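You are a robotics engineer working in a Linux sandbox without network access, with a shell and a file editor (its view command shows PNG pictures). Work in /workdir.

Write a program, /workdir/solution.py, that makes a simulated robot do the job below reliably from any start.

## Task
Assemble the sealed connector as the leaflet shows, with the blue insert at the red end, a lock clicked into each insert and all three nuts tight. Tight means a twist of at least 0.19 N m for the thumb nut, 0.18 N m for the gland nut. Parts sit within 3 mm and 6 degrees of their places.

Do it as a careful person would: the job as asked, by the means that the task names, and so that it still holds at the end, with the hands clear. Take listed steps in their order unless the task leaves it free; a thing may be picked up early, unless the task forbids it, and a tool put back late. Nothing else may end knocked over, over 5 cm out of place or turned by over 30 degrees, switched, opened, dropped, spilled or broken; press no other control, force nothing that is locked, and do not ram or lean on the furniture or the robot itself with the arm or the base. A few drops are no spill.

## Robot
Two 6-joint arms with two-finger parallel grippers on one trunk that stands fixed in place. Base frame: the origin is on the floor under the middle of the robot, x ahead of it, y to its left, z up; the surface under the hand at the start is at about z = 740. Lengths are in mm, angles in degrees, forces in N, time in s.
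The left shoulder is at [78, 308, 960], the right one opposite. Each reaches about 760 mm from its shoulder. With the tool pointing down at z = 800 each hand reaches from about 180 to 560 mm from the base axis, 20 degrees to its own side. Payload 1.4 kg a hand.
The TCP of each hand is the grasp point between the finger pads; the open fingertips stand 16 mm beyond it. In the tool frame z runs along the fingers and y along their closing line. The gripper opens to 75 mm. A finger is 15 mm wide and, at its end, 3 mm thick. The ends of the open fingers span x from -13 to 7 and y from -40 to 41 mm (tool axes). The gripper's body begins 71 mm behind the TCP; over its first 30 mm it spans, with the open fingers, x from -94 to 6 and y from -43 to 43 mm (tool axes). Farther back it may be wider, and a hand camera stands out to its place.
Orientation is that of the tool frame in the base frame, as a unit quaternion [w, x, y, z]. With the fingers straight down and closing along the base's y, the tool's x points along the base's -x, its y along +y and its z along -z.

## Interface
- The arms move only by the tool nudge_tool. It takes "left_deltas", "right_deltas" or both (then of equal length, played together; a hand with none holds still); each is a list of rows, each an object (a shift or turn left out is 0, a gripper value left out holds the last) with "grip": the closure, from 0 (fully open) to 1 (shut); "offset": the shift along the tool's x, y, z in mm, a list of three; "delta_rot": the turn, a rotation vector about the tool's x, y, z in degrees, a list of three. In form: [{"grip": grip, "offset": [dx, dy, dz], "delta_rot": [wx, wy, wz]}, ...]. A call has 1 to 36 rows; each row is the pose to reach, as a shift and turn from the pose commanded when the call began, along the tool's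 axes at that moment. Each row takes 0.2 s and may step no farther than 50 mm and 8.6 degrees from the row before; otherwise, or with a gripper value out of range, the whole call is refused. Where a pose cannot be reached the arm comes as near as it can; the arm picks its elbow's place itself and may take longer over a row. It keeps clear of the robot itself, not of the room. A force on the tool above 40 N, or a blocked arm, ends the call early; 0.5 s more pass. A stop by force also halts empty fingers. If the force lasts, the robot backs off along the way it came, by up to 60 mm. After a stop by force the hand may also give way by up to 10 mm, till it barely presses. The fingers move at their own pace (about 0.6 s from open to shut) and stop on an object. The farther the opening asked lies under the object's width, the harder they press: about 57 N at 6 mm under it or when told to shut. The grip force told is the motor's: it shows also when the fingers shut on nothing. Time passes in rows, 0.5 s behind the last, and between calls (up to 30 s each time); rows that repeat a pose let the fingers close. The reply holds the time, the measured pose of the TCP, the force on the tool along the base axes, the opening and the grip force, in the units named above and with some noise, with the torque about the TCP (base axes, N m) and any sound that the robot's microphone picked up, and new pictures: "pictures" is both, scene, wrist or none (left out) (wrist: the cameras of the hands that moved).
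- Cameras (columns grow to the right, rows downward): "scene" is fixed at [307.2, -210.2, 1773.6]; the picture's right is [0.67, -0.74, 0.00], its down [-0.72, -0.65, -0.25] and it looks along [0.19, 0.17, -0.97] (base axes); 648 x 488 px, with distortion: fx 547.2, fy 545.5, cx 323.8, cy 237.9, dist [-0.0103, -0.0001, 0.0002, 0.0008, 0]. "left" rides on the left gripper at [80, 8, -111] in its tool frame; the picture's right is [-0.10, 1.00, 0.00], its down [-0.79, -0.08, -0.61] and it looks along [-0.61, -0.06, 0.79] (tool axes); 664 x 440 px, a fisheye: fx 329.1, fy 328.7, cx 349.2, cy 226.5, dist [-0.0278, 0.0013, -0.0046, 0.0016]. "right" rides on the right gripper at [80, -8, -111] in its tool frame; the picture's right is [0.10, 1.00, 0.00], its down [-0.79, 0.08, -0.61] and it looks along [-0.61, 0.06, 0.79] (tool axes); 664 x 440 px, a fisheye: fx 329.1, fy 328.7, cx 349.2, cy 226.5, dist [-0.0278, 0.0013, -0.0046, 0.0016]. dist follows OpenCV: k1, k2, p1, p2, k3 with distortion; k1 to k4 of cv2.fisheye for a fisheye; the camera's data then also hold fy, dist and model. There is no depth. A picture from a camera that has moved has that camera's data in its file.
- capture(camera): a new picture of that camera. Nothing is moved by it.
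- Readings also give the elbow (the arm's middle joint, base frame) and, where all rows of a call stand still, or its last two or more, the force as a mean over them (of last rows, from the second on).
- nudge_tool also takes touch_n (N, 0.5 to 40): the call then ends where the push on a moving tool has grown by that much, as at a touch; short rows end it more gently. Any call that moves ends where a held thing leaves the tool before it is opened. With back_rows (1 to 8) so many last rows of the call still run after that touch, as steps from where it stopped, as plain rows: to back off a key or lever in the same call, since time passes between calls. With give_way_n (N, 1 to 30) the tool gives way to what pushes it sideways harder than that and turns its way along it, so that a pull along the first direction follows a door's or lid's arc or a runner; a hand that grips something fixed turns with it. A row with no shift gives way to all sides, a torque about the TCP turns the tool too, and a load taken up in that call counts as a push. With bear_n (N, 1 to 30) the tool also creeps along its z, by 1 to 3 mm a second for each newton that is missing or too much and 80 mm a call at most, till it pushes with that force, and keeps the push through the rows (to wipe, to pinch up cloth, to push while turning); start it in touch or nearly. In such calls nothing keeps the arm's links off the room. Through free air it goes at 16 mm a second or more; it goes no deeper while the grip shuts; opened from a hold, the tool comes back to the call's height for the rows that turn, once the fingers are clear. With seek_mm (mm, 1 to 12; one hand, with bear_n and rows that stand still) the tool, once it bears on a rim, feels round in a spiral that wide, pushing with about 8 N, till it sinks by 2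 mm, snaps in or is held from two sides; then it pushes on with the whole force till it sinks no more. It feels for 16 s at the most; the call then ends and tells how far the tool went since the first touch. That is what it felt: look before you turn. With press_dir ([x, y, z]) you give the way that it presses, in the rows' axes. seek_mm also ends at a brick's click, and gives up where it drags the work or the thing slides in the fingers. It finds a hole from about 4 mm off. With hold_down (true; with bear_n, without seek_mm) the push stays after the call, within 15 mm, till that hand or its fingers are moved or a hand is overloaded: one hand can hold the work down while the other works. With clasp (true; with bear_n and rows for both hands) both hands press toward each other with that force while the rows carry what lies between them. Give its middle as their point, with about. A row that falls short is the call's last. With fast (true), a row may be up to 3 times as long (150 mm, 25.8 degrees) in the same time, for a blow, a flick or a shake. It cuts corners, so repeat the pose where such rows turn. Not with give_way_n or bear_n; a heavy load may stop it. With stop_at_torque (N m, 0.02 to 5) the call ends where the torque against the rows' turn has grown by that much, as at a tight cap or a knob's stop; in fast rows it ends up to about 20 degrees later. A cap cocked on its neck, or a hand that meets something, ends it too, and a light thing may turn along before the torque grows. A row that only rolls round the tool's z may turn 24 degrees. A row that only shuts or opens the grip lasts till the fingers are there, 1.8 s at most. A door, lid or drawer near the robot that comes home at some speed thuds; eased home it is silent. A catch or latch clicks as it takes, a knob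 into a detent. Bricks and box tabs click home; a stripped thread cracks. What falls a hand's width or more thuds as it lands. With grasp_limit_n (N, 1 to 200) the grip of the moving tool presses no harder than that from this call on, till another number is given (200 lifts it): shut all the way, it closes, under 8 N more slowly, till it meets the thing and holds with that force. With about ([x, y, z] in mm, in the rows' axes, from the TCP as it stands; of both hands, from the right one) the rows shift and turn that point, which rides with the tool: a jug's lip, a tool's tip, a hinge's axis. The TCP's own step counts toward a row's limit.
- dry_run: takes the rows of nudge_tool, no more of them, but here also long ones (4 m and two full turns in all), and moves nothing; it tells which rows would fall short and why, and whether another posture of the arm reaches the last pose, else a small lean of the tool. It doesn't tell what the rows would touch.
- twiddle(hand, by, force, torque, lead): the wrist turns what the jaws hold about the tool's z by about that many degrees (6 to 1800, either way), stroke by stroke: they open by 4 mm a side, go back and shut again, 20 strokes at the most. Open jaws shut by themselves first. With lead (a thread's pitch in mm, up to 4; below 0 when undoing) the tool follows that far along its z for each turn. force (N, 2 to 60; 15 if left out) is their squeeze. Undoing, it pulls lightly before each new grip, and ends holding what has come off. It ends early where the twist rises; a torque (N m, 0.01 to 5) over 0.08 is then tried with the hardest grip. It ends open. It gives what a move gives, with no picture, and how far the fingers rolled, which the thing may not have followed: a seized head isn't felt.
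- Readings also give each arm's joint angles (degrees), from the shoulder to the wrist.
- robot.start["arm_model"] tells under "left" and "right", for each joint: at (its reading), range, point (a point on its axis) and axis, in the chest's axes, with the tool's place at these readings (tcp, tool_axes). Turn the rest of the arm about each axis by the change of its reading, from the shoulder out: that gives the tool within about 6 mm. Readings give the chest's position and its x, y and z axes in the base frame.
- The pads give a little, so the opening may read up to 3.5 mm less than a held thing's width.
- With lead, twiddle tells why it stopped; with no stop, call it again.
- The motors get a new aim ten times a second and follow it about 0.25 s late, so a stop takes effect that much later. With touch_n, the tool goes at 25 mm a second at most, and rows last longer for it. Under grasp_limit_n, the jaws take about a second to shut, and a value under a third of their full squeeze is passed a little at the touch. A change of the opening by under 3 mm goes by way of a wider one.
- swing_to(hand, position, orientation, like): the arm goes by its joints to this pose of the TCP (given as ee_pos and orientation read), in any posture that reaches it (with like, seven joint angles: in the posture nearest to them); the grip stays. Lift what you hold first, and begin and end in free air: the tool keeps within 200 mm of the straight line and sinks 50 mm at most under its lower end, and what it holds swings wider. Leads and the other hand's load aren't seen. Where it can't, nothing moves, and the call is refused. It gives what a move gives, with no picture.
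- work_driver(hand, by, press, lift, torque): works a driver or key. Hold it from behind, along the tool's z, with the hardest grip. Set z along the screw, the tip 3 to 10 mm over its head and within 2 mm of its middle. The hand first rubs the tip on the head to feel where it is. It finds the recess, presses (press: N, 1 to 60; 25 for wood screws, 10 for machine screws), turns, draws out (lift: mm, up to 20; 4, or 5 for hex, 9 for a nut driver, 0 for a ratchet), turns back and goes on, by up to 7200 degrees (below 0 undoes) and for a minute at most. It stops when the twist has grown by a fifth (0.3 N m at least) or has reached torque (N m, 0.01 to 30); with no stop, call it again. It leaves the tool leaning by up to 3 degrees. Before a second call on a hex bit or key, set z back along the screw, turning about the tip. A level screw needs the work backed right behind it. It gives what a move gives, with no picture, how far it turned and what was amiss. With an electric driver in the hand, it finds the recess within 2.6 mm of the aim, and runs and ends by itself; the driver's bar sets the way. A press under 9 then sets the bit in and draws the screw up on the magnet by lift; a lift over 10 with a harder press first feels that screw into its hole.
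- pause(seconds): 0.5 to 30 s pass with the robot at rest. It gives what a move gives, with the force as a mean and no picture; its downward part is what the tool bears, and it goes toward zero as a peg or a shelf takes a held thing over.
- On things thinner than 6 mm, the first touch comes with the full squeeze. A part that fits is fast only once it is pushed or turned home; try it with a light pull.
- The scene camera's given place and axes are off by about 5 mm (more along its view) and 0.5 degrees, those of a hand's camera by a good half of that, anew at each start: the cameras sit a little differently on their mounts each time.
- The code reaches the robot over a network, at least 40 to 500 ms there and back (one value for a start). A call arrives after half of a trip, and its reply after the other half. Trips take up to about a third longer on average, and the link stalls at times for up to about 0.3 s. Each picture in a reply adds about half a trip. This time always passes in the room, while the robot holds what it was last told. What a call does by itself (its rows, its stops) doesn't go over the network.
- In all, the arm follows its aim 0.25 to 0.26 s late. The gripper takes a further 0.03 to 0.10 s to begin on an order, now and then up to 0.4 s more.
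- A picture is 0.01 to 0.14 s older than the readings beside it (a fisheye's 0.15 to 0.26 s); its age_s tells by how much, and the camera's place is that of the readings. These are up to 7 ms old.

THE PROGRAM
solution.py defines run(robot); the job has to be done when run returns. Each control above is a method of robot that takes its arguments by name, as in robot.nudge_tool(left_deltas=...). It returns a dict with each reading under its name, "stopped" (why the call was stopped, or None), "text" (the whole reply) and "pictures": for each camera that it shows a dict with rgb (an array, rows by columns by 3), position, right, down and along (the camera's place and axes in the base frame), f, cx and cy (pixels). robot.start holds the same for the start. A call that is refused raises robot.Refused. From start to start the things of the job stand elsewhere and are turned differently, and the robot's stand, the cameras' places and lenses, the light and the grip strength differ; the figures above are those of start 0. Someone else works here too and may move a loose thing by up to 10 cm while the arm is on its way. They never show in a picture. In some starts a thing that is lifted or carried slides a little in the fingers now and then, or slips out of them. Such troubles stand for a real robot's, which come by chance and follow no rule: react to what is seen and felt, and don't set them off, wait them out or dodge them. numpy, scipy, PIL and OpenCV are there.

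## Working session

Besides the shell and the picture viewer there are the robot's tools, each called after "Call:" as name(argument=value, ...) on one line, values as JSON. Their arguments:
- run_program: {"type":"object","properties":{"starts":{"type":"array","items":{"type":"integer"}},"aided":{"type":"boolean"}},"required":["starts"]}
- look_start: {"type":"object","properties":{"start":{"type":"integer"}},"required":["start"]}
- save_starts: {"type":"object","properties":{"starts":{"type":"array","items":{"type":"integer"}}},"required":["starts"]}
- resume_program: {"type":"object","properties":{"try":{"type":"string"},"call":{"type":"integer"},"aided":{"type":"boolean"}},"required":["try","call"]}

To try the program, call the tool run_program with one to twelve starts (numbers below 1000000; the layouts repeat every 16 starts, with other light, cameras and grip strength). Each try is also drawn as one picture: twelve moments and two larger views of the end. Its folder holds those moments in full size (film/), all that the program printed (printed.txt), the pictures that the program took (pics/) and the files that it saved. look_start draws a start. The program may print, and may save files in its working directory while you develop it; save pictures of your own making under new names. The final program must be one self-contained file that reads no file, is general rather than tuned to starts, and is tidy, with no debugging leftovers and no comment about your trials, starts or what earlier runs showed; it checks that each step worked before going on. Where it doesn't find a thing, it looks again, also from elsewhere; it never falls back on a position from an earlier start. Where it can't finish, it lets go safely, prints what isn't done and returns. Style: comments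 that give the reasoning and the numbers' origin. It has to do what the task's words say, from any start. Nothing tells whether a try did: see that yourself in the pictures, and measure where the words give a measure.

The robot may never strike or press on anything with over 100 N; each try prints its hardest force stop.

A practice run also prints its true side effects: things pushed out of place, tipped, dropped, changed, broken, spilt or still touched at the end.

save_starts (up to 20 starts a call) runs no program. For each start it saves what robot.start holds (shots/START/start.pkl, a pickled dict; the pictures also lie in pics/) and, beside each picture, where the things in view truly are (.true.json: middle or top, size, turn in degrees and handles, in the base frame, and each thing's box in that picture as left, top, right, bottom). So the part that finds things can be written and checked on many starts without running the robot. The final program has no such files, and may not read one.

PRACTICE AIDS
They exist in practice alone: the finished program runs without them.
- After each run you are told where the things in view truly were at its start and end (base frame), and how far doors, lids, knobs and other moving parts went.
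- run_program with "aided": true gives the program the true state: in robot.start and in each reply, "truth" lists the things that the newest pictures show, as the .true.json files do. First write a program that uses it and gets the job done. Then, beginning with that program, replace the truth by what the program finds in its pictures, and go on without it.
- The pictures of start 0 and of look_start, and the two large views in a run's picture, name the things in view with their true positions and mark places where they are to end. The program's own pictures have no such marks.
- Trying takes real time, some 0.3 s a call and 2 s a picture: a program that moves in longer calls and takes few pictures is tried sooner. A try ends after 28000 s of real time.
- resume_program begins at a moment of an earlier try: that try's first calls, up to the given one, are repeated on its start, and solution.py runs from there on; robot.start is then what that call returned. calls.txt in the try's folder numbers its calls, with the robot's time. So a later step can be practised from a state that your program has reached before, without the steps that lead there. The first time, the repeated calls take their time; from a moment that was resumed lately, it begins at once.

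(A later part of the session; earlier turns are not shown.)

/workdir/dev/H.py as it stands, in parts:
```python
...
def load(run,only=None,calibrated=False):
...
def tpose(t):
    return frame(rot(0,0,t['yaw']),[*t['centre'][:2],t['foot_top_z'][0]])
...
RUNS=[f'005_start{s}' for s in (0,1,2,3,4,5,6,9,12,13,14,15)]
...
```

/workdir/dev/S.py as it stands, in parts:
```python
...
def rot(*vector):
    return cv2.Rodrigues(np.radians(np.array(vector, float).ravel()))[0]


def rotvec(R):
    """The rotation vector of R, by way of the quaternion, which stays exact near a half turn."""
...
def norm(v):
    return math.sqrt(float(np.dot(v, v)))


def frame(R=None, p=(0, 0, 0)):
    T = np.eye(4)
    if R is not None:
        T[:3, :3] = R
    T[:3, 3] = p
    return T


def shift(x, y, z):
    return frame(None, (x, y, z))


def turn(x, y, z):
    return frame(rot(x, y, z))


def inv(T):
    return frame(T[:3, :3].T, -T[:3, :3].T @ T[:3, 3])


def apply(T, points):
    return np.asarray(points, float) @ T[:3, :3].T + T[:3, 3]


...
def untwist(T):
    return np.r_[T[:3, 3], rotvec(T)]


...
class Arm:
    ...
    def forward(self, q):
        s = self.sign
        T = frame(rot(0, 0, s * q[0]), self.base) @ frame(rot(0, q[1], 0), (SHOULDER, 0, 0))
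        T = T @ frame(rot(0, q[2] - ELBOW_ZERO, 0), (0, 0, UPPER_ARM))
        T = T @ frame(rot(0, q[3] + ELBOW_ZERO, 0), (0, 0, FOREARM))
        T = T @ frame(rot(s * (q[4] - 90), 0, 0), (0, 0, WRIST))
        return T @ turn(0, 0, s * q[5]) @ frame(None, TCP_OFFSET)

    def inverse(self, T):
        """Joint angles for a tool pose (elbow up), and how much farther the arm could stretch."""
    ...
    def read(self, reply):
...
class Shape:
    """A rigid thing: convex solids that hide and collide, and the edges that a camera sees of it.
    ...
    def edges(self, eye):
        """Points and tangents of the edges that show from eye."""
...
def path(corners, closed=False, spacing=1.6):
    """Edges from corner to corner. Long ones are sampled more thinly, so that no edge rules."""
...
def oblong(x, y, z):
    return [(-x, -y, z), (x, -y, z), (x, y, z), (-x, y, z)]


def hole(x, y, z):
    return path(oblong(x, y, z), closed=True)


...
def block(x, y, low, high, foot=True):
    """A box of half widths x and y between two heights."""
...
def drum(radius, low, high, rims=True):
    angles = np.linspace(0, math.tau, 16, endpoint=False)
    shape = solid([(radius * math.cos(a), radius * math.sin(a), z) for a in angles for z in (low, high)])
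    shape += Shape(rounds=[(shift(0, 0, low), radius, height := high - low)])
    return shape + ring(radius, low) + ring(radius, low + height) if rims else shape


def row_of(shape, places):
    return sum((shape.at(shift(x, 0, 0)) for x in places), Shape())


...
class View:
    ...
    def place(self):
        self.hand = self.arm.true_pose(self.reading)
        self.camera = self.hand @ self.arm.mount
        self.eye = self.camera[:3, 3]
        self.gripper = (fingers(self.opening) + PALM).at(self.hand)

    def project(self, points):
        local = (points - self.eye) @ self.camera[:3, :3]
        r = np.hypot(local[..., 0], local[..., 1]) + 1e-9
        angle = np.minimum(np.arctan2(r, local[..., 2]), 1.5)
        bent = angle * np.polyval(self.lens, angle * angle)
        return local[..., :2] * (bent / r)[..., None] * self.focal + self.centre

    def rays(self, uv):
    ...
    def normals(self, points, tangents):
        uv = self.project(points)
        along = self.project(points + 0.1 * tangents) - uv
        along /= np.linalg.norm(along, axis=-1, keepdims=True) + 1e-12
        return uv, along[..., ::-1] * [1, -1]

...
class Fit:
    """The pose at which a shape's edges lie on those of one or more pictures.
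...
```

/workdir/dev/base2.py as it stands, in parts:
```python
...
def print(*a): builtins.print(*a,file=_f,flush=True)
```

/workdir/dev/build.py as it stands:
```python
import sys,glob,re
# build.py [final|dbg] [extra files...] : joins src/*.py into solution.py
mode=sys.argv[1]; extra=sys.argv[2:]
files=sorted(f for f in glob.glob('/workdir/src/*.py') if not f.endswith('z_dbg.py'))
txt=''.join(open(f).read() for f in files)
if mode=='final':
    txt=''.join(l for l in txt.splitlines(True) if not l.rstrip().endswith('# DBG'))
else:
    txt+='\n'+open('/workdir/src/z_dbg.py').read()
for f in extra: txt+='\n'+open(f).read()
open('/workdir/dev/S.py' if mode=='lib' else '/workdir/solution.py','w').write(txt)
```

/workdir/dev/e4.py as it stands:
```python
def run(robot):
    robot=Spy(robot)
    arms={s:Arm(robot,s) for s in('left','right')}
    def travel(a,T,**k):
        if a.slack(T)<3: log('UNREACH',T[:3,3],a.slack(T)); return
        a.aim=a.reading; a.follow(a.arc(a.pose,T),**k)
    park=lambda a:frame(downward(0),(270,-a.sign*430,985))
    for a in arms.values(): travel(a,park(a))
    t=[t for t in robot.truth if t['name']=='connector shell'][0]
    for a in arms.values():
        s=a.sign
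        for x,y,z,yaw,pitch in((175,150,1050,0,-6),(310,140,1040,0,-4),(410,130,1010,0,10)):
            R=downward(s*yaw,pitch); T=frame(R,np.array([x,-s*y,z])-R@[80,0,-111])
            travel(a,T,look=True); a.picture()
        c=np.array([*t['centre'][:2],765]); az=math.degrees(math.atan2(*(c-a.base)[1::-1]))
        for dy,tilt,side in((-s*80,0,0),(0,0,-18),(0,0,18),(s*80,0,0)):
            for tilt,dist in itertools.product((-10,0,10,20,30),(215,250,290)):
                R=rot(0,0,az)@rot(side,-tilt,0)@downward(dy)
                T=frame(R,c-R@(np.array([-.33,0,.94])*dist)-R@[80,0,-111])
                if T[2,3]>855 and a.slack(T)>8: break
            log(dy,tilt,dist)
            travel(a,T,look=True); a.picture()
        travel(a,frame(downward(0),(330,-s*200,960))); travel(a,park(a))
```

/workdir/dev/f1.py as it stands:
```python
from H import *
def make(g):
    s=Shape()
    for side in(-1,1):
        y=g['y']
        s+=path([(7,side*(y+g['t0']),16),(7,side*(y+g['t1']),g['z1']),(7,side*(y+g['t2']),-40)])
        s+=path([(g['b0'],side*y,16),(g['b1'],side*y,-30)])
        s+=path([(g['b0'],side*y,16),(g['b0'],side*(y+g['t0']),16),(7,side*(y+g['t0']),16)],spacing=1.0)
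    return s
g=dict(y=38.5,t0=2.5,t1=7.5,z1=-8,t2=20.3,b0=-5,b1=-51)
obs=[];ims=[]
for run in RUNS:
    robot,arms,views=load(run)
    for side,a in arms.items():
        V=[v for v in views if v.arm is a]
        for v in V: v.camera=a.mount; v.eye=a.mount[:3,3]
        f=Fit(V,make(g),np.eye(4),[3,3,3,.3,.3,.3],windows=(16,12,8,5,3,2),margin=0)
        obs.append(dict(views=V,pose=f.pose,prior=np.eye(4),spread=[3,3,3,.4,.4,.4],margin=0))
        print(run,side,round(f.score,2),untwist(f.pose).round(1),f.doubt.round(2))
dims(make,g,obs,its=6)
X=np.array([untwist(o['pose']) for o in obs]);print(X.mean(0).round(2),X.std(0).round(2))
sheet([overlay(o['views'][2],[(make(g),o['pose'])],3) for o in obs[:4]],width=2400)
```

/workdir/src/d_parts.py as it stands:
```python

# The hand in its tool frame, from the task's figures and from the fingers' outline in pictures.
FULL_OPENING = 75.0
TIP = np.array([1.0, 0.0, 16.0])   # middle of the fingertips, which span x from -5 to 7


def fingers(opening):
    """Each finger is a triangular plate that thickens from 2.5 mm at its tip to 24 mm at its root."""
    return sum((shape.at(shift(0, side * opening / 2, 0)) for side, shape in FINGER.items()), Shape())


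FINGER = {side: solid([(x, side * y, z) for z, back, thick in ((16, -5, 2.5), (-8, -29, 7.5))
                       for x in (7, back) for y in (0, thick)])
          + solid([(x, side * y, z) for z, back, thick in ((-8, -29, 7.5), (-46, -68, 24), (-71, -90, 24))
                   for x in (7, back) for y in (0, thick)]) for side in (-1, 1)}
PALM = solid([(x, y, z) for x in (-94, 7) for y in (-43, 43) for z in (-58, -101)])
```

View /tmp/a.png

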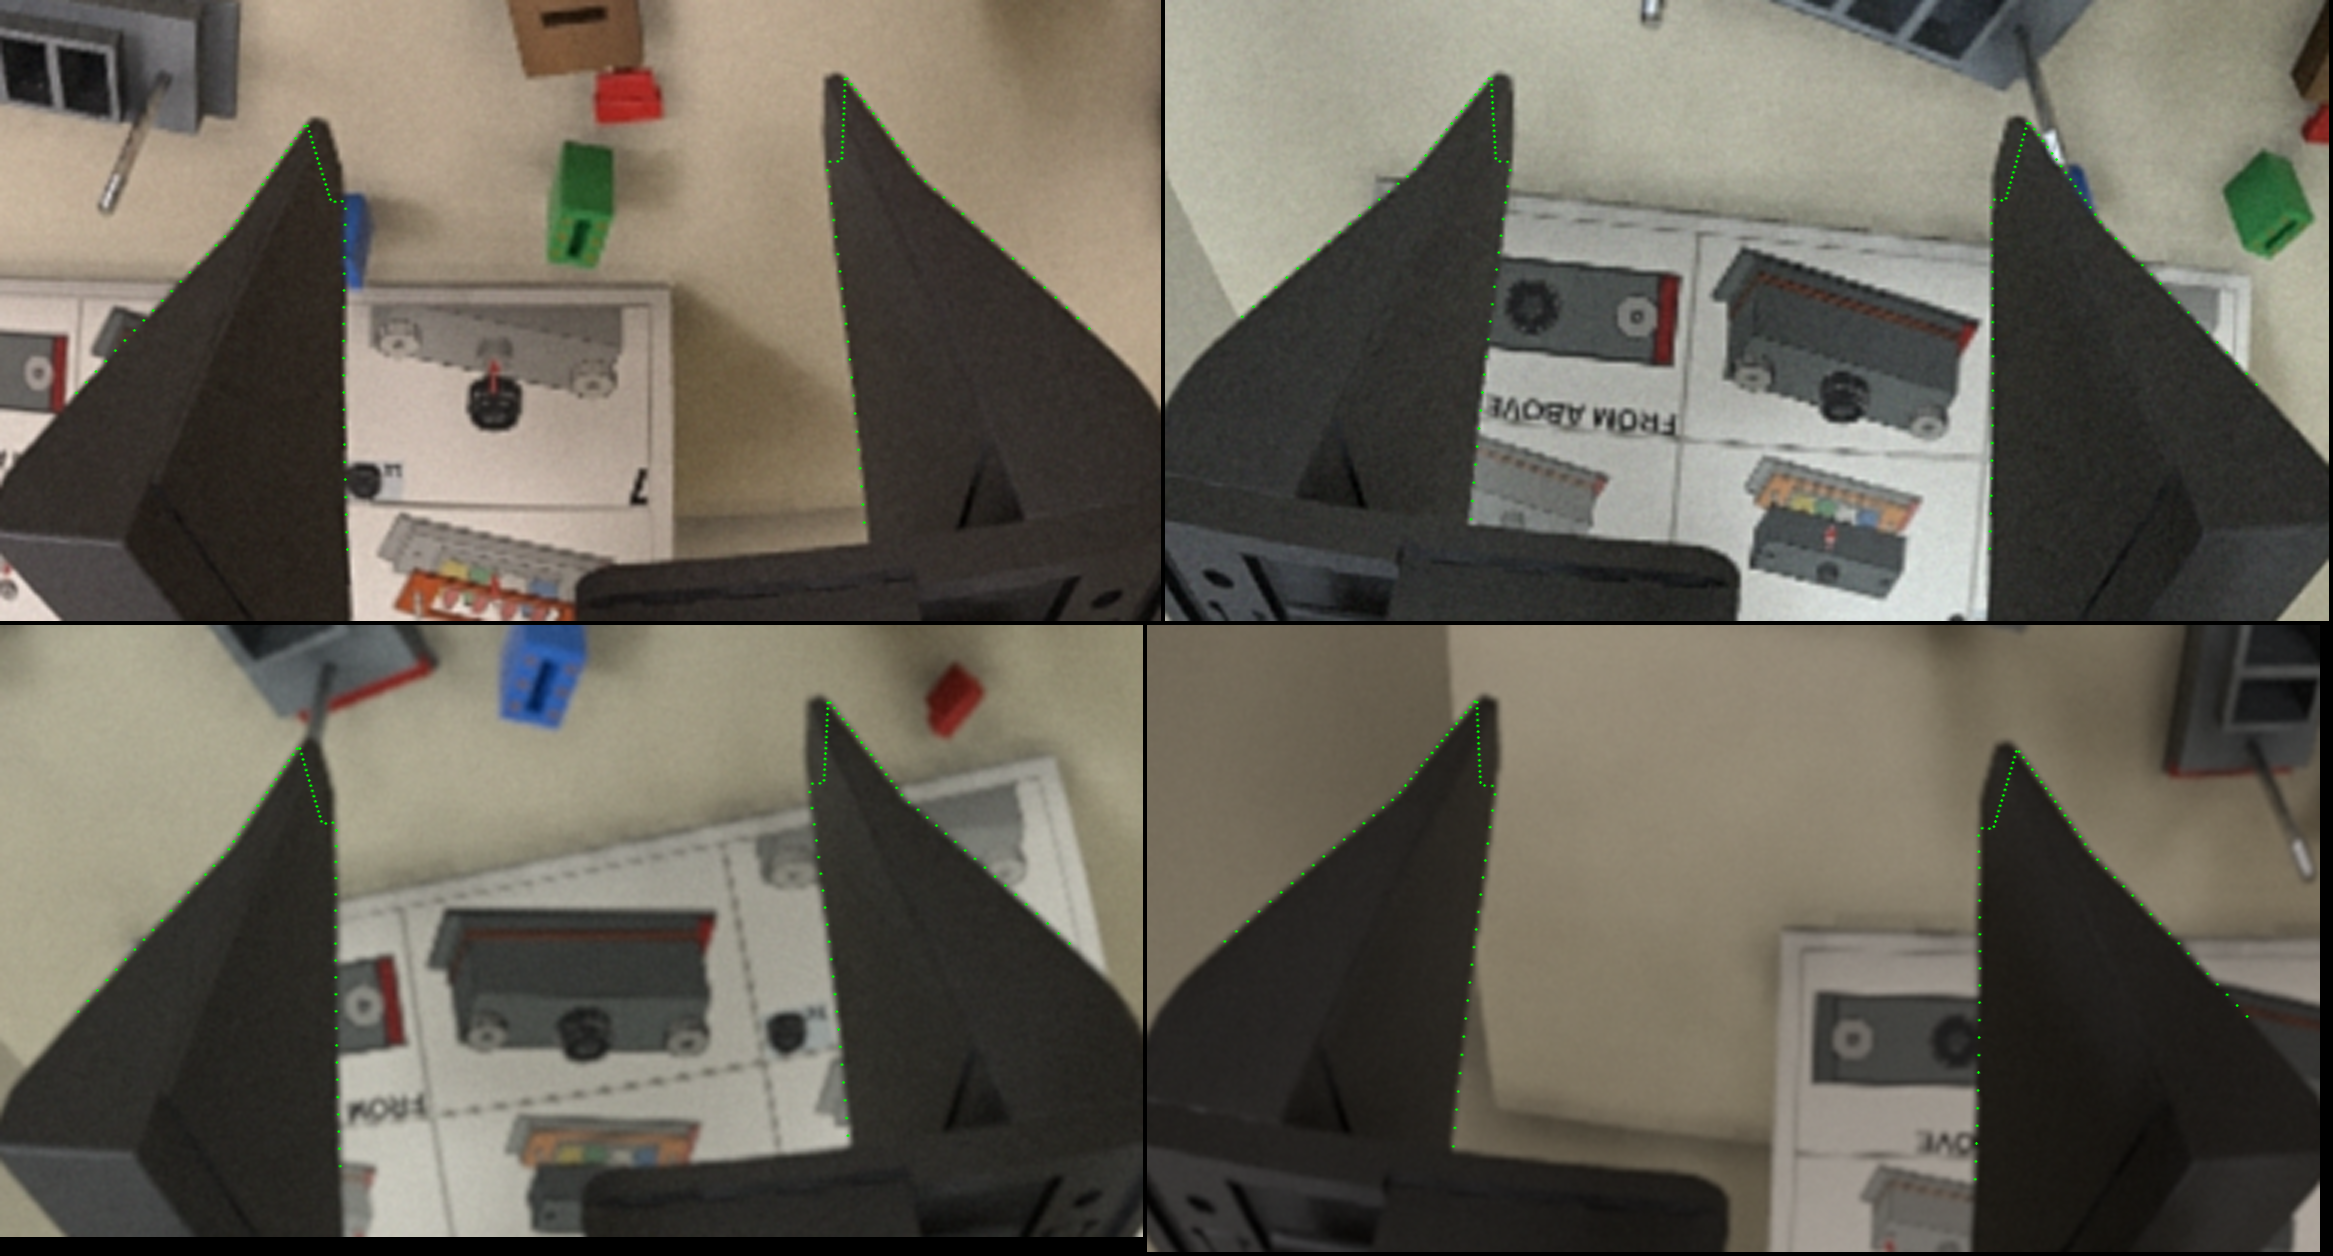

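```bash
cd /workdir/dev && python3 - <<'E'
s=open('f1.py').read()
s=s.replace("""        s+=path([(7,side*(y+g['t0']),16),(7,side*(y+g['t1']),g['z1']),(7,side*(y+g['t2']),-40)])
        s+=path([(g['b0'],side*y,16),(g['b1'],side*y,-30)])
        s+=path([(g['b0'],side*y,16),(g['b0'],side*(y+g['t0']),16),(7,side*(y+g['t0']),16)],spacing=1.0)
""","""        s+=path([(7,side*(y+g['t0']),14),(7,side*(y+g['t1']),-7)])+path([(7,side*(y+g['t3']),-13),(7,side*(y+g['t2']),-40)])
        s+=path([(-9,side*(y+g['b0']),12),(-50,side*(y+g['b1']),-29)])
        s+=path([(-3,side*(y+g['c0']),16),(5,side*(y+g['c1']),16)])
        s+=path([(g['e'],side*(y+.6),16),(g['e'],side*(y+2.0),16)],spacing=.3)
""").replace("g=dict(y=38.5,t0=2.5,t1=7.5,z1=-8,t2=20.3,b0=-5,b1=-51)","g=dict(y=37.5,t0=3.2,t1=6.9,t3=8.7,t2=19.8,b0=0.,b1=0.,c0=0.,c1=0.,e=7.)").replace("its=6)","its=12,fixed=('y',))").replace("        print(run,side","        0 and print(run,side").replace("obs[:4]],width=2400","obs[8:10]],width=2400")
s+="print(X.round(1));print([round(o['score'],2) for o in obs])\n"
open('f1.py','w').write(s)
E
python3 f1.py
```

```text
{'y': 37.5, 't0': 3.19, 't1': 6.91, 't3': 8.46, 't2': 19.73, 'b0': 0.63, 'b1': 0.24, 'c0': 0.22, 'c1': 0.2, 'e': 6.82} score [0.69 0.71 0.74]
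{'y': 37.5, 't0': 3.92, 't1': 7.61, 't3': 9.41, 't2': 20.64, 'b0': 0.28, 'b1': 3.41, 'c0': 0.25, 'c1': 0.21, 'e': 7.62} score [0.95 0.96 0.98]
{'y': 37.5, 't0': 3.92, 't1': 7.61, 't3': 9.4, 't2': 20.64, 'b0': 0.28, 'b1': 3.41, 'c0': 0.25, 'c1': 0.21, 'e': 7.62} score [0.94 0.96 0.98]
[-0.77 -0.02  0.11  0.12 -0.09  0.07] [3.26 1.96 3.33 0.18 0.14 0.24]
[[-1.6 -3.8 -2.6 -0.1 -0.2  0.4]
 [ 1.1 -1.2  0.9  0.2 -0.3 -0.2]
 [-3.3 -0.6 -0.1  0.2 -0.2  0.2]
 [ 2.5  1.9  0.3 -0.1  0.  -0. ]
 [-3.1  2.3  2.5  0.1 -0.1  0.1]
 [-1.3 -2.6 -1.7  0.3  0.  -0.2]
 [-4.2 -1.6  2.2  0.4  0.1  0.3]
 [-0.8 -2.4  3.2 -0.1  0.   0.1]
 [ 6.5  1.5 -5.8  0.2  0.1  0.4]
 [-0.5 -0.4  4.1 -0.1 -0.2  0.1]
 [-1.3  0.9  1.5  0.1 -0.   0.3]
 [ 0.8 -2.4 -2.   0.2 -0.  -0.5]
 [-3.1  1.7  0.5  0.1 -0.   0.2]
 [-2.5 -1.3  0.2  0.4 -0.2 -0.1]
 [-7.  -0.2  0.2 -0.2 -0.3  0.4]
 [ 3.6 -0.3 -0.8  0.3  0.  -0.1]
 [ 6.7  1.9 -7.3  0.2 -0.3  0.2]
 [ 1.4 -2.6 -6.2  0.3 -0.2 -0. ]
 [-2.8 -1.1  7.1  0.1  0.   0.4]
 [-1.   3.3  2.3 -0.  -0.1 -0.3]
 [-0.1  1.8 -2.8  0.5  0.  -0.2]
 [-5.9  0.5  4.3  0.1 -0.  -0.1]
 [-2.3  3.4  1.  -0.1 -0.   0.4]
 [-0.4  0.7  1.3  0.  -0.3  0.1]]
[0.98, 0.97, 0.95, 0.94, 0.96, 0.96, 0.95, 0.97, 0.95, 0.97, 0.97, 0.96, 0.97, 0.98, 0.98, 0.96, 0.96, 0.98, 0.96, 0.96, 0.94, 0.96, 0.93, 0.95]
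```

View /tmp/a.png

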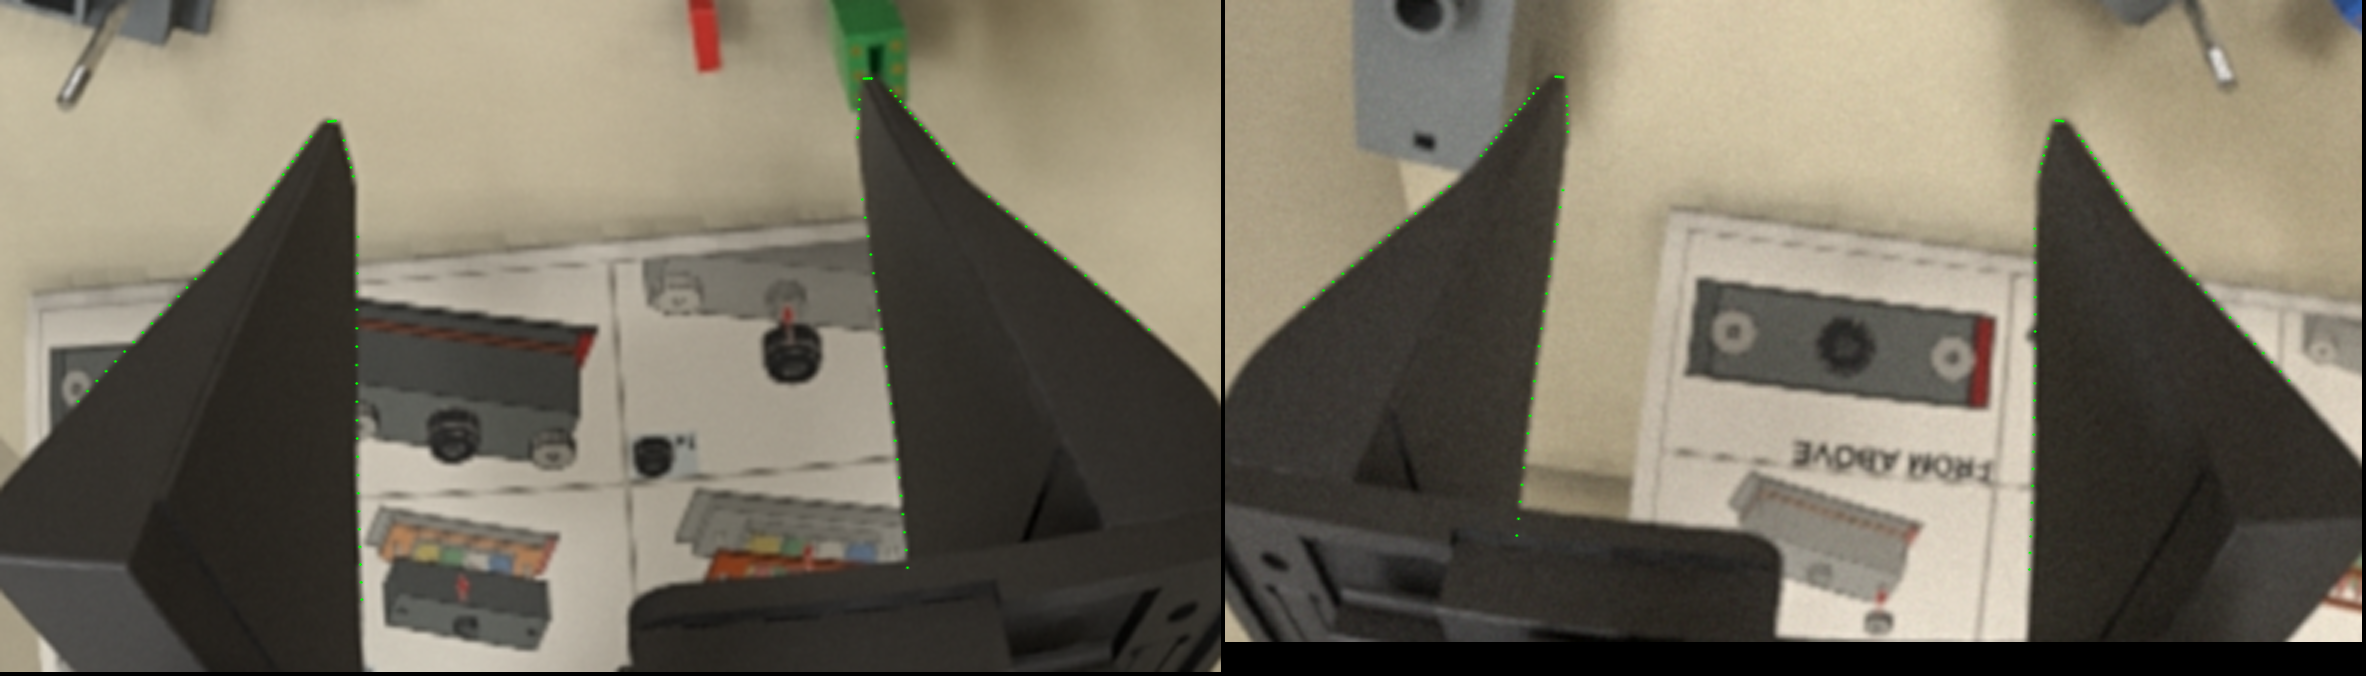

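```bash
cd /workdir && cat >> src/d_parts.py <<'E'

# What the camera sees of the fully open fingers: outer edge, back edge, inner edge of the tip, tip.
FINGER_OUTLINE = sum((path([(x, side * y, z) for x, y, z in edge], spacing=spacing) for side in (-1, 1)
                      for edge, spacing in (([(6.5, 41.4, 14), (6.5, 45.1, -7)], 1.6),
                                            ([(6.5, 46.9, -13), (6.5, 58.15, -40)], 1.6),
                                            ([(-9.5, 37.8, 12), (-45.5, 40.55, -24)], 1.6),
                                            ([(-3.5, 37.75, 16), (4.5, 37.7, 16)], 1.6),
                                            ([(7.1, 38.1, 16), (7.1, 39.5, 16)], 0.3))), Shape())
E
cat > dev/f2.py <<'E'
from H import *
def find_mount(arm,views):
    for v in views: v.camera=arm.mount; v.eye=arm.mount[:3,3]
    sp=[4,4,4,.3,.3,.3]
    fits=[Fit(views[:2],FINGER_OUTLINE,shift(x,y,z),sp,prior=np.eye(4),windows=(9,6,4,2),margin=0) for x,z in((0,0),(5,-5),(-5,5),(4,4),(-4,-4)) for y in(0,)]
    f=Fit(views,FINGER_OUTLINE,max(fits,key=lambda f:f.score).pose,sp,prior=np.eye(4),windows=(3,2,1.5),margin=0)
    arm.mount=inv(f.pose)@arm.mount
    for v in views: v.place()
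    return f
def shell(g):
    s=block(g['lx'],g['ly'],0,g['h0'],foot=False)+block(g['bx'],g['by'],g['h0'],g['h1'],foot=False)+block(g['cx'],g['cy'],g['h1'],g['h2'])
    s+=path(oblong(g['lx'],g['ly'],0),closed=True)+sum((path([(x*g['bx'],-g['by'],g['h0']),(x*g['bx'],g['by'],g['h0'])]) for x in(-1,1)),Shape())
    s+=row_of(hole(g['px'],g['py'],g['h2']),np.array([-1.5,-.5,.5,1.5])*g['pitch'])
    s+=row_of(drum(g['sr'],g['h1']+2,81,rims=False),[-g['sx'],g['sx']])
    return s
G=dict(lx=88,ly=28,h0=4,bx=76,by=27,h1=18,cx=48.9,cy=18.3,h2=28,px=9.65,py=15.15,pitch=24,sx=64,sr=3)
def coarse(v,shape,P,w=40):
    gx=cv2.Sobel(v.image,cv2.CV_32F,1,0)/8;gy=cv2.Sobel(v.image,cv2.CV_32F,0,1)/8
    p,t=shape.edges(apply(inv(P),v.eye));p=apply(P,p);uv,n=v.normals(p[::2],t[::2]@P[:3,:3].T);H,W=gx.shape[:2]
    m=np.ones((H,W),np.float32)
    gx=np.pad(gx,((w,w),(w,w),(0,0)));gy=np.pad(gy,((w,w),(w,w),(0,0)));Sc=np.zeros((2*w+1,2*w+1),np.float32)
    for (u,q),nn in zip(np.round(uv).astype(int),n):
        if 0<=u<W and 0<=q<H:
            a=gx[q:q+2*w+1,u:u+2*w+1];b=gy[q:q+2*w+1,u:u+2*w+1]
            Sc+=np.minimum(np.linalg.norm(a*nn[0]+b*nn[1],axis=2),6)-np.minimum(np.linalg.norm(a*nn[1]-b*nn[0],axis=2),6)
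    Sc=cv2.GaussianBlur(Sc,(0,0),1);out=[]
    for _ in range(4):
        j,i=np.unravel_index(Sc.argmax(),Sc.shape);Sc[max(j-6,0):j+7,max(i-6,0):i+7]=-1e9
        c=v.project(P[:3,3]);a=v.rays(c);b=v.rays(c+[i-w,j-w]);k=np.cross(a,b)
        out.append(shift(*v.eye)@frame(rot(np.degrees(k)))@shift(*-v.eye)@P)
    return out
def calibrate(arm,obs,P):
    """obs: (view, shell pose in camera, information, pivot)"""
    m0=arm.mount.copy()
    def res(x,raw=False):
        r=[]
        for v,M,I,piv in obs:
            Q=arm.forward(arm.inverse(v.reading)[0]+x[:6])@m0@turn(*x[6:9])@M
            d=np.r_[apply(P,piv)-apply(Q,piv),rotvec(P[:3,:3]@Q[:3,:3].T)]
            r.append(d if raw else I@d)
        return np.array(r) if raw else np.r_[np.concatenate(r),x[:6]/2,x[6:]/.15]
    s=least_squares(res,np.zeros(9),loss='soft_l1',f_scale=2); arm.offsets=s.x[:6]; arm.mount=m0@turn(*s.x[6:9])
    return res(s.x,True)
if __name__=='__main__':
  out={};sh=shell(G);ims=[]
  for run in RUNS:
    robot,arms,views=load(run)
    for side,a in arms.items():
        V=[v for v in views if v.arm is a]; fm=find_mount(a,V); obs=[];sc=[]
        P=tpose([t for t in V[-1].truth if t['name']=='connector shell'][0]) if any(t['name']=='connector shell' for t in V[-1].truth) else None
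        for v in V[2:]:
            f=max((Fit([v],sh,Q,[20,20,20,4,4,4],windows=(8,5,3.5,2.5,2,1.5)) for Q in coarse(v,sh,P)),key=lambda f:f.score); sc.append(round(f.score,2))
            if f.score>.55 and f.seen>150:
                C=np.linalg.inv(f.information+1e-4*np.eye(6))*2+np.diag(np.array([.6,.6,.6,.2,.2,.2])**2)
                obs.append((v,inv(v.camera)@f.pose,np.linalg.cholesky(np.linalg.inv(C)).T,f.pivot))
        r=calibrate(a,obs,P); print(run,side,round(fm.score,2),sc,a.offsets.round(1),r.std(0).round(1))
        out[run,side]=(a.offsets,a.mount)
  pickle.dump(out,open('/workdir/dev/cal.pkl','wb'))
E
cd dev; time python3 f2.py
```

```text
005_start0 left 0.98 [0.84, 0.87, 0.82, 0.8, 0.84] [-0.4  0.1  0.2  0.3 -0.   1.2] [1.  0.7 0.9 0.2 0.3 0.2]
005_start0 right 0.97 [0.84, 0.87, 0.84, 0.81, 0.89] [ 0.8 -3.1  4.5 -4.3  0.5 -0.1] [1.3 2.6 2.5 0.2 0.3 0.2]
005_start1 left 0.96 [0.81, 0.8, 0.79, 0.82, 0.89] [ 0.2  0.9 -1.6  1.8  1.1 -0.2] [0.5 1.6 0.5 0.4 0.2 0.2]
005_start1 right 0.95 [0.78, 0.83, 0.82, 0.81, 0.82] [ 0.1  1.  -1.6  2.   1.2 -2.5] [1.  1.7 0.7 0.1 0.2 0.2]
005_start2 left 0.97 [0.87, 0.92, 0.82, 0.5, 0.89] [-1.1  5.1 -9.2  9.7 -0.6 -3.1] [2.3 1.2 4.2 0.2 0.5 0.1]
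005_start2 right 0.96 [0.87, 0.89, 0.86, 0.8, 0.84] [-0.4  1.2 -2.3  2.7  0.2  1.9] [0.5 1.5 1.1 0.1 0.2 0.1]
005_start3 left 0.96 [0.83, 0.82, 0.81, 0.76, 0.86] [ 0.  -0.7  1.4 -0.9  0.1  1.2] [0.7 0.7 1.1 0.2 0.2 0.2]
005_start3 right 0.98 [0.83, 0.84, 0.8, 0.78, 0.83] [-1.2  1.1 -1.8  2.3 -1.   3. ] [0.4 1.7 0.9 0.2 0.2 0.1]
005_start4 left 0.95 [0.82, 0.88, 0.82, 0.86, 0.89] [-0.  -0.2  0.6 -0.3 -0.2 -1.8] [0.4 0.9 1.  0.4 0.1 0.2]
005_start4 right 0.98 [0.76, 0.87, 0.87, 0.9, 0.84] [ 0.2  0.2 -0.5  0.4  0.3 -3. ] [0.7 1.2 1.2 0.3 0.3 0.1]
005_start5 left 0.98 [0.81, 0.89, 0.83, 0.82, 0.86] [-0.9  0.7 -0.9  1.6 -1.2  0.3] [0.6 0.8 1.  0.3 0.2 0. ]
005_start5 right 0.96 [0.84, 0.86, 0.87, 0.85, 0.87] [-0.1 -1.2  1.5 -1.5 -1.4 -2.1] [1.  1.3 0.1 0.2 0.2 0.2]
005_start6 left 0.98 [0.83, 0.73, 0.76, 0.8, 0.88] [ 0.3 -0.7  1.2 -0.8  1.2  4. ] [0.3 0.8 1.1 0.3 0.3 0.2]
005_start6 right 0.98 [0.84, 0.85, 0.84, 0.79, 0.87] [ 1.1 -0.4  0.3 -0.5  3.2  2.3] [0.6 1.8 0.8 0.3 0.2 0.1]
005_start9 left 0.98 [0.84, 0.89, 0.81, 0.5, 0.85] [-0.8  4.2 -6.7  6.6  0.1 -2.3] [1.4 1.5 1.8 0.  0.4 0.1]
005_start9 right 0.97 [0.89, 0.84, 0.86, 0.81, 0.87] [ 0.1 -2.2  3.  -2.7 -0.9  2.4] [1.1 2.1 2.  0.1 0.2 0.1]
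005_start12 left 0.95 [0.85, 0.84, 0.92, 0.83, 0.93] [-1.2  1.3 -1.9  2.9 -1.5  2.2] [1.2 1.7 0.7 0.2 0.3 0.1]
005_start12 right 0.97 [0.81, 0.79, 0.82, 0.81, 0.8] [ 0.1 -1.1  1.6 -1.2  0.5  2.6] [0.3 1.2 0.4 0.2 0.3 0.4]
005_start13 left 0.97 [0.95, 0.89, 0.94, 0.86, 0.89] [-0.6  0.7 -0.9  1.2 -0.9 -0.3] [0.6 1.1 0.9 0.3 0.3 0.1]
005_start13 right 0.97 [0.59, 0.87, 0.85, 0.82, 0.86] [-1.2  5.8 -9.9  9.6  0.4 -3.6] [1.8 1.8 4.1 0.9 0.5 0.5]
005_start14 left 0.95 [0.87, 0.9, 0.85, 0.87, 0.88] [-0.7  1.5 -2.2  2.6 -0.8 -2.8] [0.9 1.5 1.2 0.3 0.1 0.1]
005_start14 right 0.97 [0.83, 0.92, 0.82, 0.84, 0.87] [ 1.  -1.4  2.1 -1.9  2.1  0.7] [1.1 1.3 0.7 0.2 0.4 0.1]
005_start15 left 0.94 [0.88, 0.89, 0.83, 0.87, 0.89] [ 1.1 -1.4  1.5 -2.3  1.2 -0.1] [1.  1.3 1.3 0.2 0.3 0.1]
005_start15 right 0.96 [0.83, 0.84, 0.86, 0.83, 0.9] [ 0.5 -3.8  6.5 -5.3 -0.5  1.4] [2.6 2.  3.4 0.3 0.5 0.1]
real	0m28.718s
user	0m28.611s
sys	0m0.112s
```

```bash
cd /workdir/dev && cat > f3.py <<'E'
from f2 import *
out=[];sh=shell(G)
for run in RUNS:
    robot,arms,views=load(run)
    for side,a in arms.items():
        V=[v for v in views if v.arm is a]; fm=find_mount(a,V)
        P=tpose([t for t in V[-1].truth if t['name']=='connector shell'][0])
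        for v in V[1:]:
            f=max((Fit([v],sh,Q,[20,20,20,4,4,4],windows=(8,5,3.5,2.5,2,1.5)) for Q in coarse(v,sh,P)),key=lambda f:f.score)
            if f.score>.7 and f.seen>150:
                out.append(dict(run=run,side=side,reading=v.reading,q=a.inverse(v.reading)[0],M=inv(v.camera)@f.pose,info=f.information,piv=f.pivot,P=P,mount=a.mount,seen=f.seen,doubt=f.doubt))
pickle.dump(out,open('/tmp/obs.pkl','wb'))
E
python3 f3.py; cat > f4.py <<'E'
from H import *
O=pickle.load(open('/tmp/obs.pkl','rb'))
for o in O:
    if o['run'] in('005_start2','005_start13','005_start15'):
        T=o['P']@inv(o['M'])@inv(o['mount']);R=o['reading']
        print(o['run'][4:],o['side'][0],o['q'].round().astype(int),'base',(T[:3,3]-R[:3,3]).round(1),rotvec(T[:3,:3]@R[:3,:3].T).round(1),'tool',untwist(inv(R)@T).round(1),o['seen'])
E
python3 f4.py
```

```text
start2 l [23 33 75 75 88 23] base [ 4.4 10.4 11. ] [ 1.4  5.2 -1.7] tool [ -3.6  10.3 -11.3  -1.6   5.2   1.6] 378
start2 l [20 53 42 75 93 20] base [-6.8 11.6 -8.2] [ 1.7  7.  -2.1] tool [ 8.2 11.6  6.9 -1.3  7.   2.3] 753
start2 l [33 52 54 54 89 75] base [ 1.6 14.1 -4.7] [ 3.3  4.6 -2.2] tool [-10.5  10.4   2.1  -5.4   1.8   2. ] 615
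start2 l [27 48 68 37 68 -4] base [ 1.9 10.7 -5.9] [ 2.4  4.2 -2. ] tool [ 6.5 10.6 -0.5  1.1  5.1 -0.1] 727
start2 l [ 42  52  54  53  92 -76] base [ 2.3 12.5 -7.3] [ 3.9  3.9 -2.4] tool [12.6 -5.8  4.9  5.4  0.8  2.5] 699
start2 r [23 33 75 75 88 23] base [ 1.3 -0.1  5.7] [-1.4  1.  -2.3] tool [-0.9 -0.1 -5.8  1.3  1.   2.4] 502
start2 r [20 54 40 77 94 20] base [ 0.1 -0.1  3.5] [-0.8  1.6 -2.2] tool [-0.7 -0.1 -3.4  1.2  1.6  2. ] 752
start2 r [22 50 55 65 89 75] base [ 1.3 -5.3 -0.6] [-0.9  1.8 -2.2] tool [-5.  -2.2  0.4  2.  -0.   2.1] 775
start2 r [ 38  46  67  51 111   8] base [ 0.8 -3.3 -0.1] [-0.7  0.8 -2.1] tool [ 1.  -3.1  0.8  0.9  1.6  1.5] 661
start2 r [16 45 67 50 69 -7] base [-0.6 -2.5  1.3] [-0.6  2.2 -2.4] tool [ 1.  -1.4 -2.3  0.6  1.4  3. ] 755
start2 r [ 32  50  55  65  90 -75] base [-2.9 -3.5  0.1] [-0.9  1.4 -2.4] tool [ 2.5  3.7 -0.8 -1.5  0.9  2.3] 698
start13 l [23 33 75 75 88 23] base [3.7 1.1 1.6] [-0.7  0.9  0.4] tool [-3.5  1.1 -1.9  0.7  0.9 -0.4] 563
start13 l [20 54 40 77 94 20] base [0.3 1.  1.3] [-0.3  1.2  0. ] tool [-0.5  1.  -1.2  0.2  1.2 -0.1] 778
start13 l [28 44 65 61 89 74] base [1.8 4.9 0.2] [0.2 1.3 0.4] tool [-4.8  2.  -0.4 -1.1  0.7 -0.4] 699
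start13 l [22 60 38 75 71 -9] base [0.9 1.9 1.4] [-0.2  0.9  0.3] tool [-0.1  1.5 -2.   0.6  0.5 -0.6] 738
start13 l [ 43  60  38  75 109   9] base [ 1.6  2.6 -1.8] [0.1 1.5 0.1] tool [0.4 2.3 2.6 0.7 1.3 0.2] 698
start13 l [ 38  44  66  60  91 -75] base [-1.7  0.1 -2.3] [0.7 1.2 0.1] tool [-0.5 -1.9  2.1  1.3  0.2 -0.1] 662
start13 r [23 33 76 75 88 23] base [-0.1 -2.  11.1] [-4.2  3.7  1.5] tool [  0.9  -2.  -11.1   4.3   3.7  -1.2] 419
start13 r [33 53 49 68 90 76] base [  0.9 -15.5  -5.6] [-3.7  4.2  2.7] tool [-11.1 -11.6   4.2   5.4   1.   -2.8] 696
start13 r [ 48  48  62  52 110   7] base [  7.6 -17.3  -3.6] [-5.2  3.5  2.5] tool [  6.3 -16.7   7.2   0.8   4.8  -4.6] 708
start13 r [27 48 62 53 69 -7] base [  4.  -12.   -4.3] [-3.1  3.7  2.1] tool [  4.6 -12.5  -1.1  -0.3   5.2  -0.5] 725
start13 r [ 42  53  50  67  90 -76] base [  3.7 -14.5  -6.8] [-3.8  4.1  2.7] tool [14.8  4.4  5.5 -5.5  1.  -2.7] 729
start15 l [23 33 75 75 88 23] base [ 7.3 -0.9 -6.4] [-1.9 -3.4 -2.3] tool [-7.7 -0.9  5.9  1.7 -3.4  2.4] 544
start15 l [20 53 41 77 94 20] base [ 0.9 -4.5  6.5] [-0.1 -3.2 -0.9] tool [-2.  -4.5 -6.3  0.3 -3.2  0.9] 756
start15 l [35 41 74 45 88 74] base [-1.6 -4.9  6.9] [-0.3 -3.3 -0.4] tool [ 3.9 -5.  -5.9  2.4 -2.1  1. ] 694
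start15 l [30 53 54 55 69 -6] base [-0.3 -7.   4.3] [-0.5 -3.8 -0.5] tool [-5.2 -6.4 -0.7 -1.6 -2.8  2.2] 763
start15 l [ 50  53  53  56 110   7] base [ -3.  -10.9   6.7] [-1.1 -3.  -0.6] tool [-7.2 -8.1 -7.4 -1.  -3.1  0. ] 678
start15 l [ 45  41  74  45  92 -75] base [ -5.1 -10.2   8.3] [-1.  -2.8 -0.6] tool [-11.8   3.2  -7.   -2.9   0.2   0.9] 749
start15 r [23 33 76 75 89 24] base [1.2 8.5 5.2] [ 0.8 -2.2 -1.2] tool [-0.8  8.5 -5.3 -0.8 -2.2  1.2] 552
start15 r [20 54 40 77 93 20] base [ 2.2  9.2 12.2] [ 1.4 -3.8 -0.6] tool [ -4.3   9.3 -11.6  -1.3  -3.8   0.8] 671
start15 r [24 61 40 78 90 74] base [-1.3  2.4  3. ] [ 1.6 -2.7 -0.7] tool [ 2.7  0.5 -3.  -3.1 -0.5  0.7] 665
start15 r [ 40  53  51  69 109  10] base [-4.5  8.5  1.9] [ 2.8 -1.7 -0.6] tool [-0.9  8.6 -4.6 -1.4 -2.5  1.7] 700
start15 r [19 52 52 69 71 -9] base [-1.9  3.8  4.3] [ 1.4 -2.7 -0.6] tool [-0.8  5.3 -2.7  0.2 -3.1 -0.4] 740
start15 r [ 36  62  38  80  89 -74] base [-6.8  6.7  2.8] [ 2.3 -1.9 -0.7] tool [-8.6  4.2 -2.7  2.6 -1.5  0.7] 693
```

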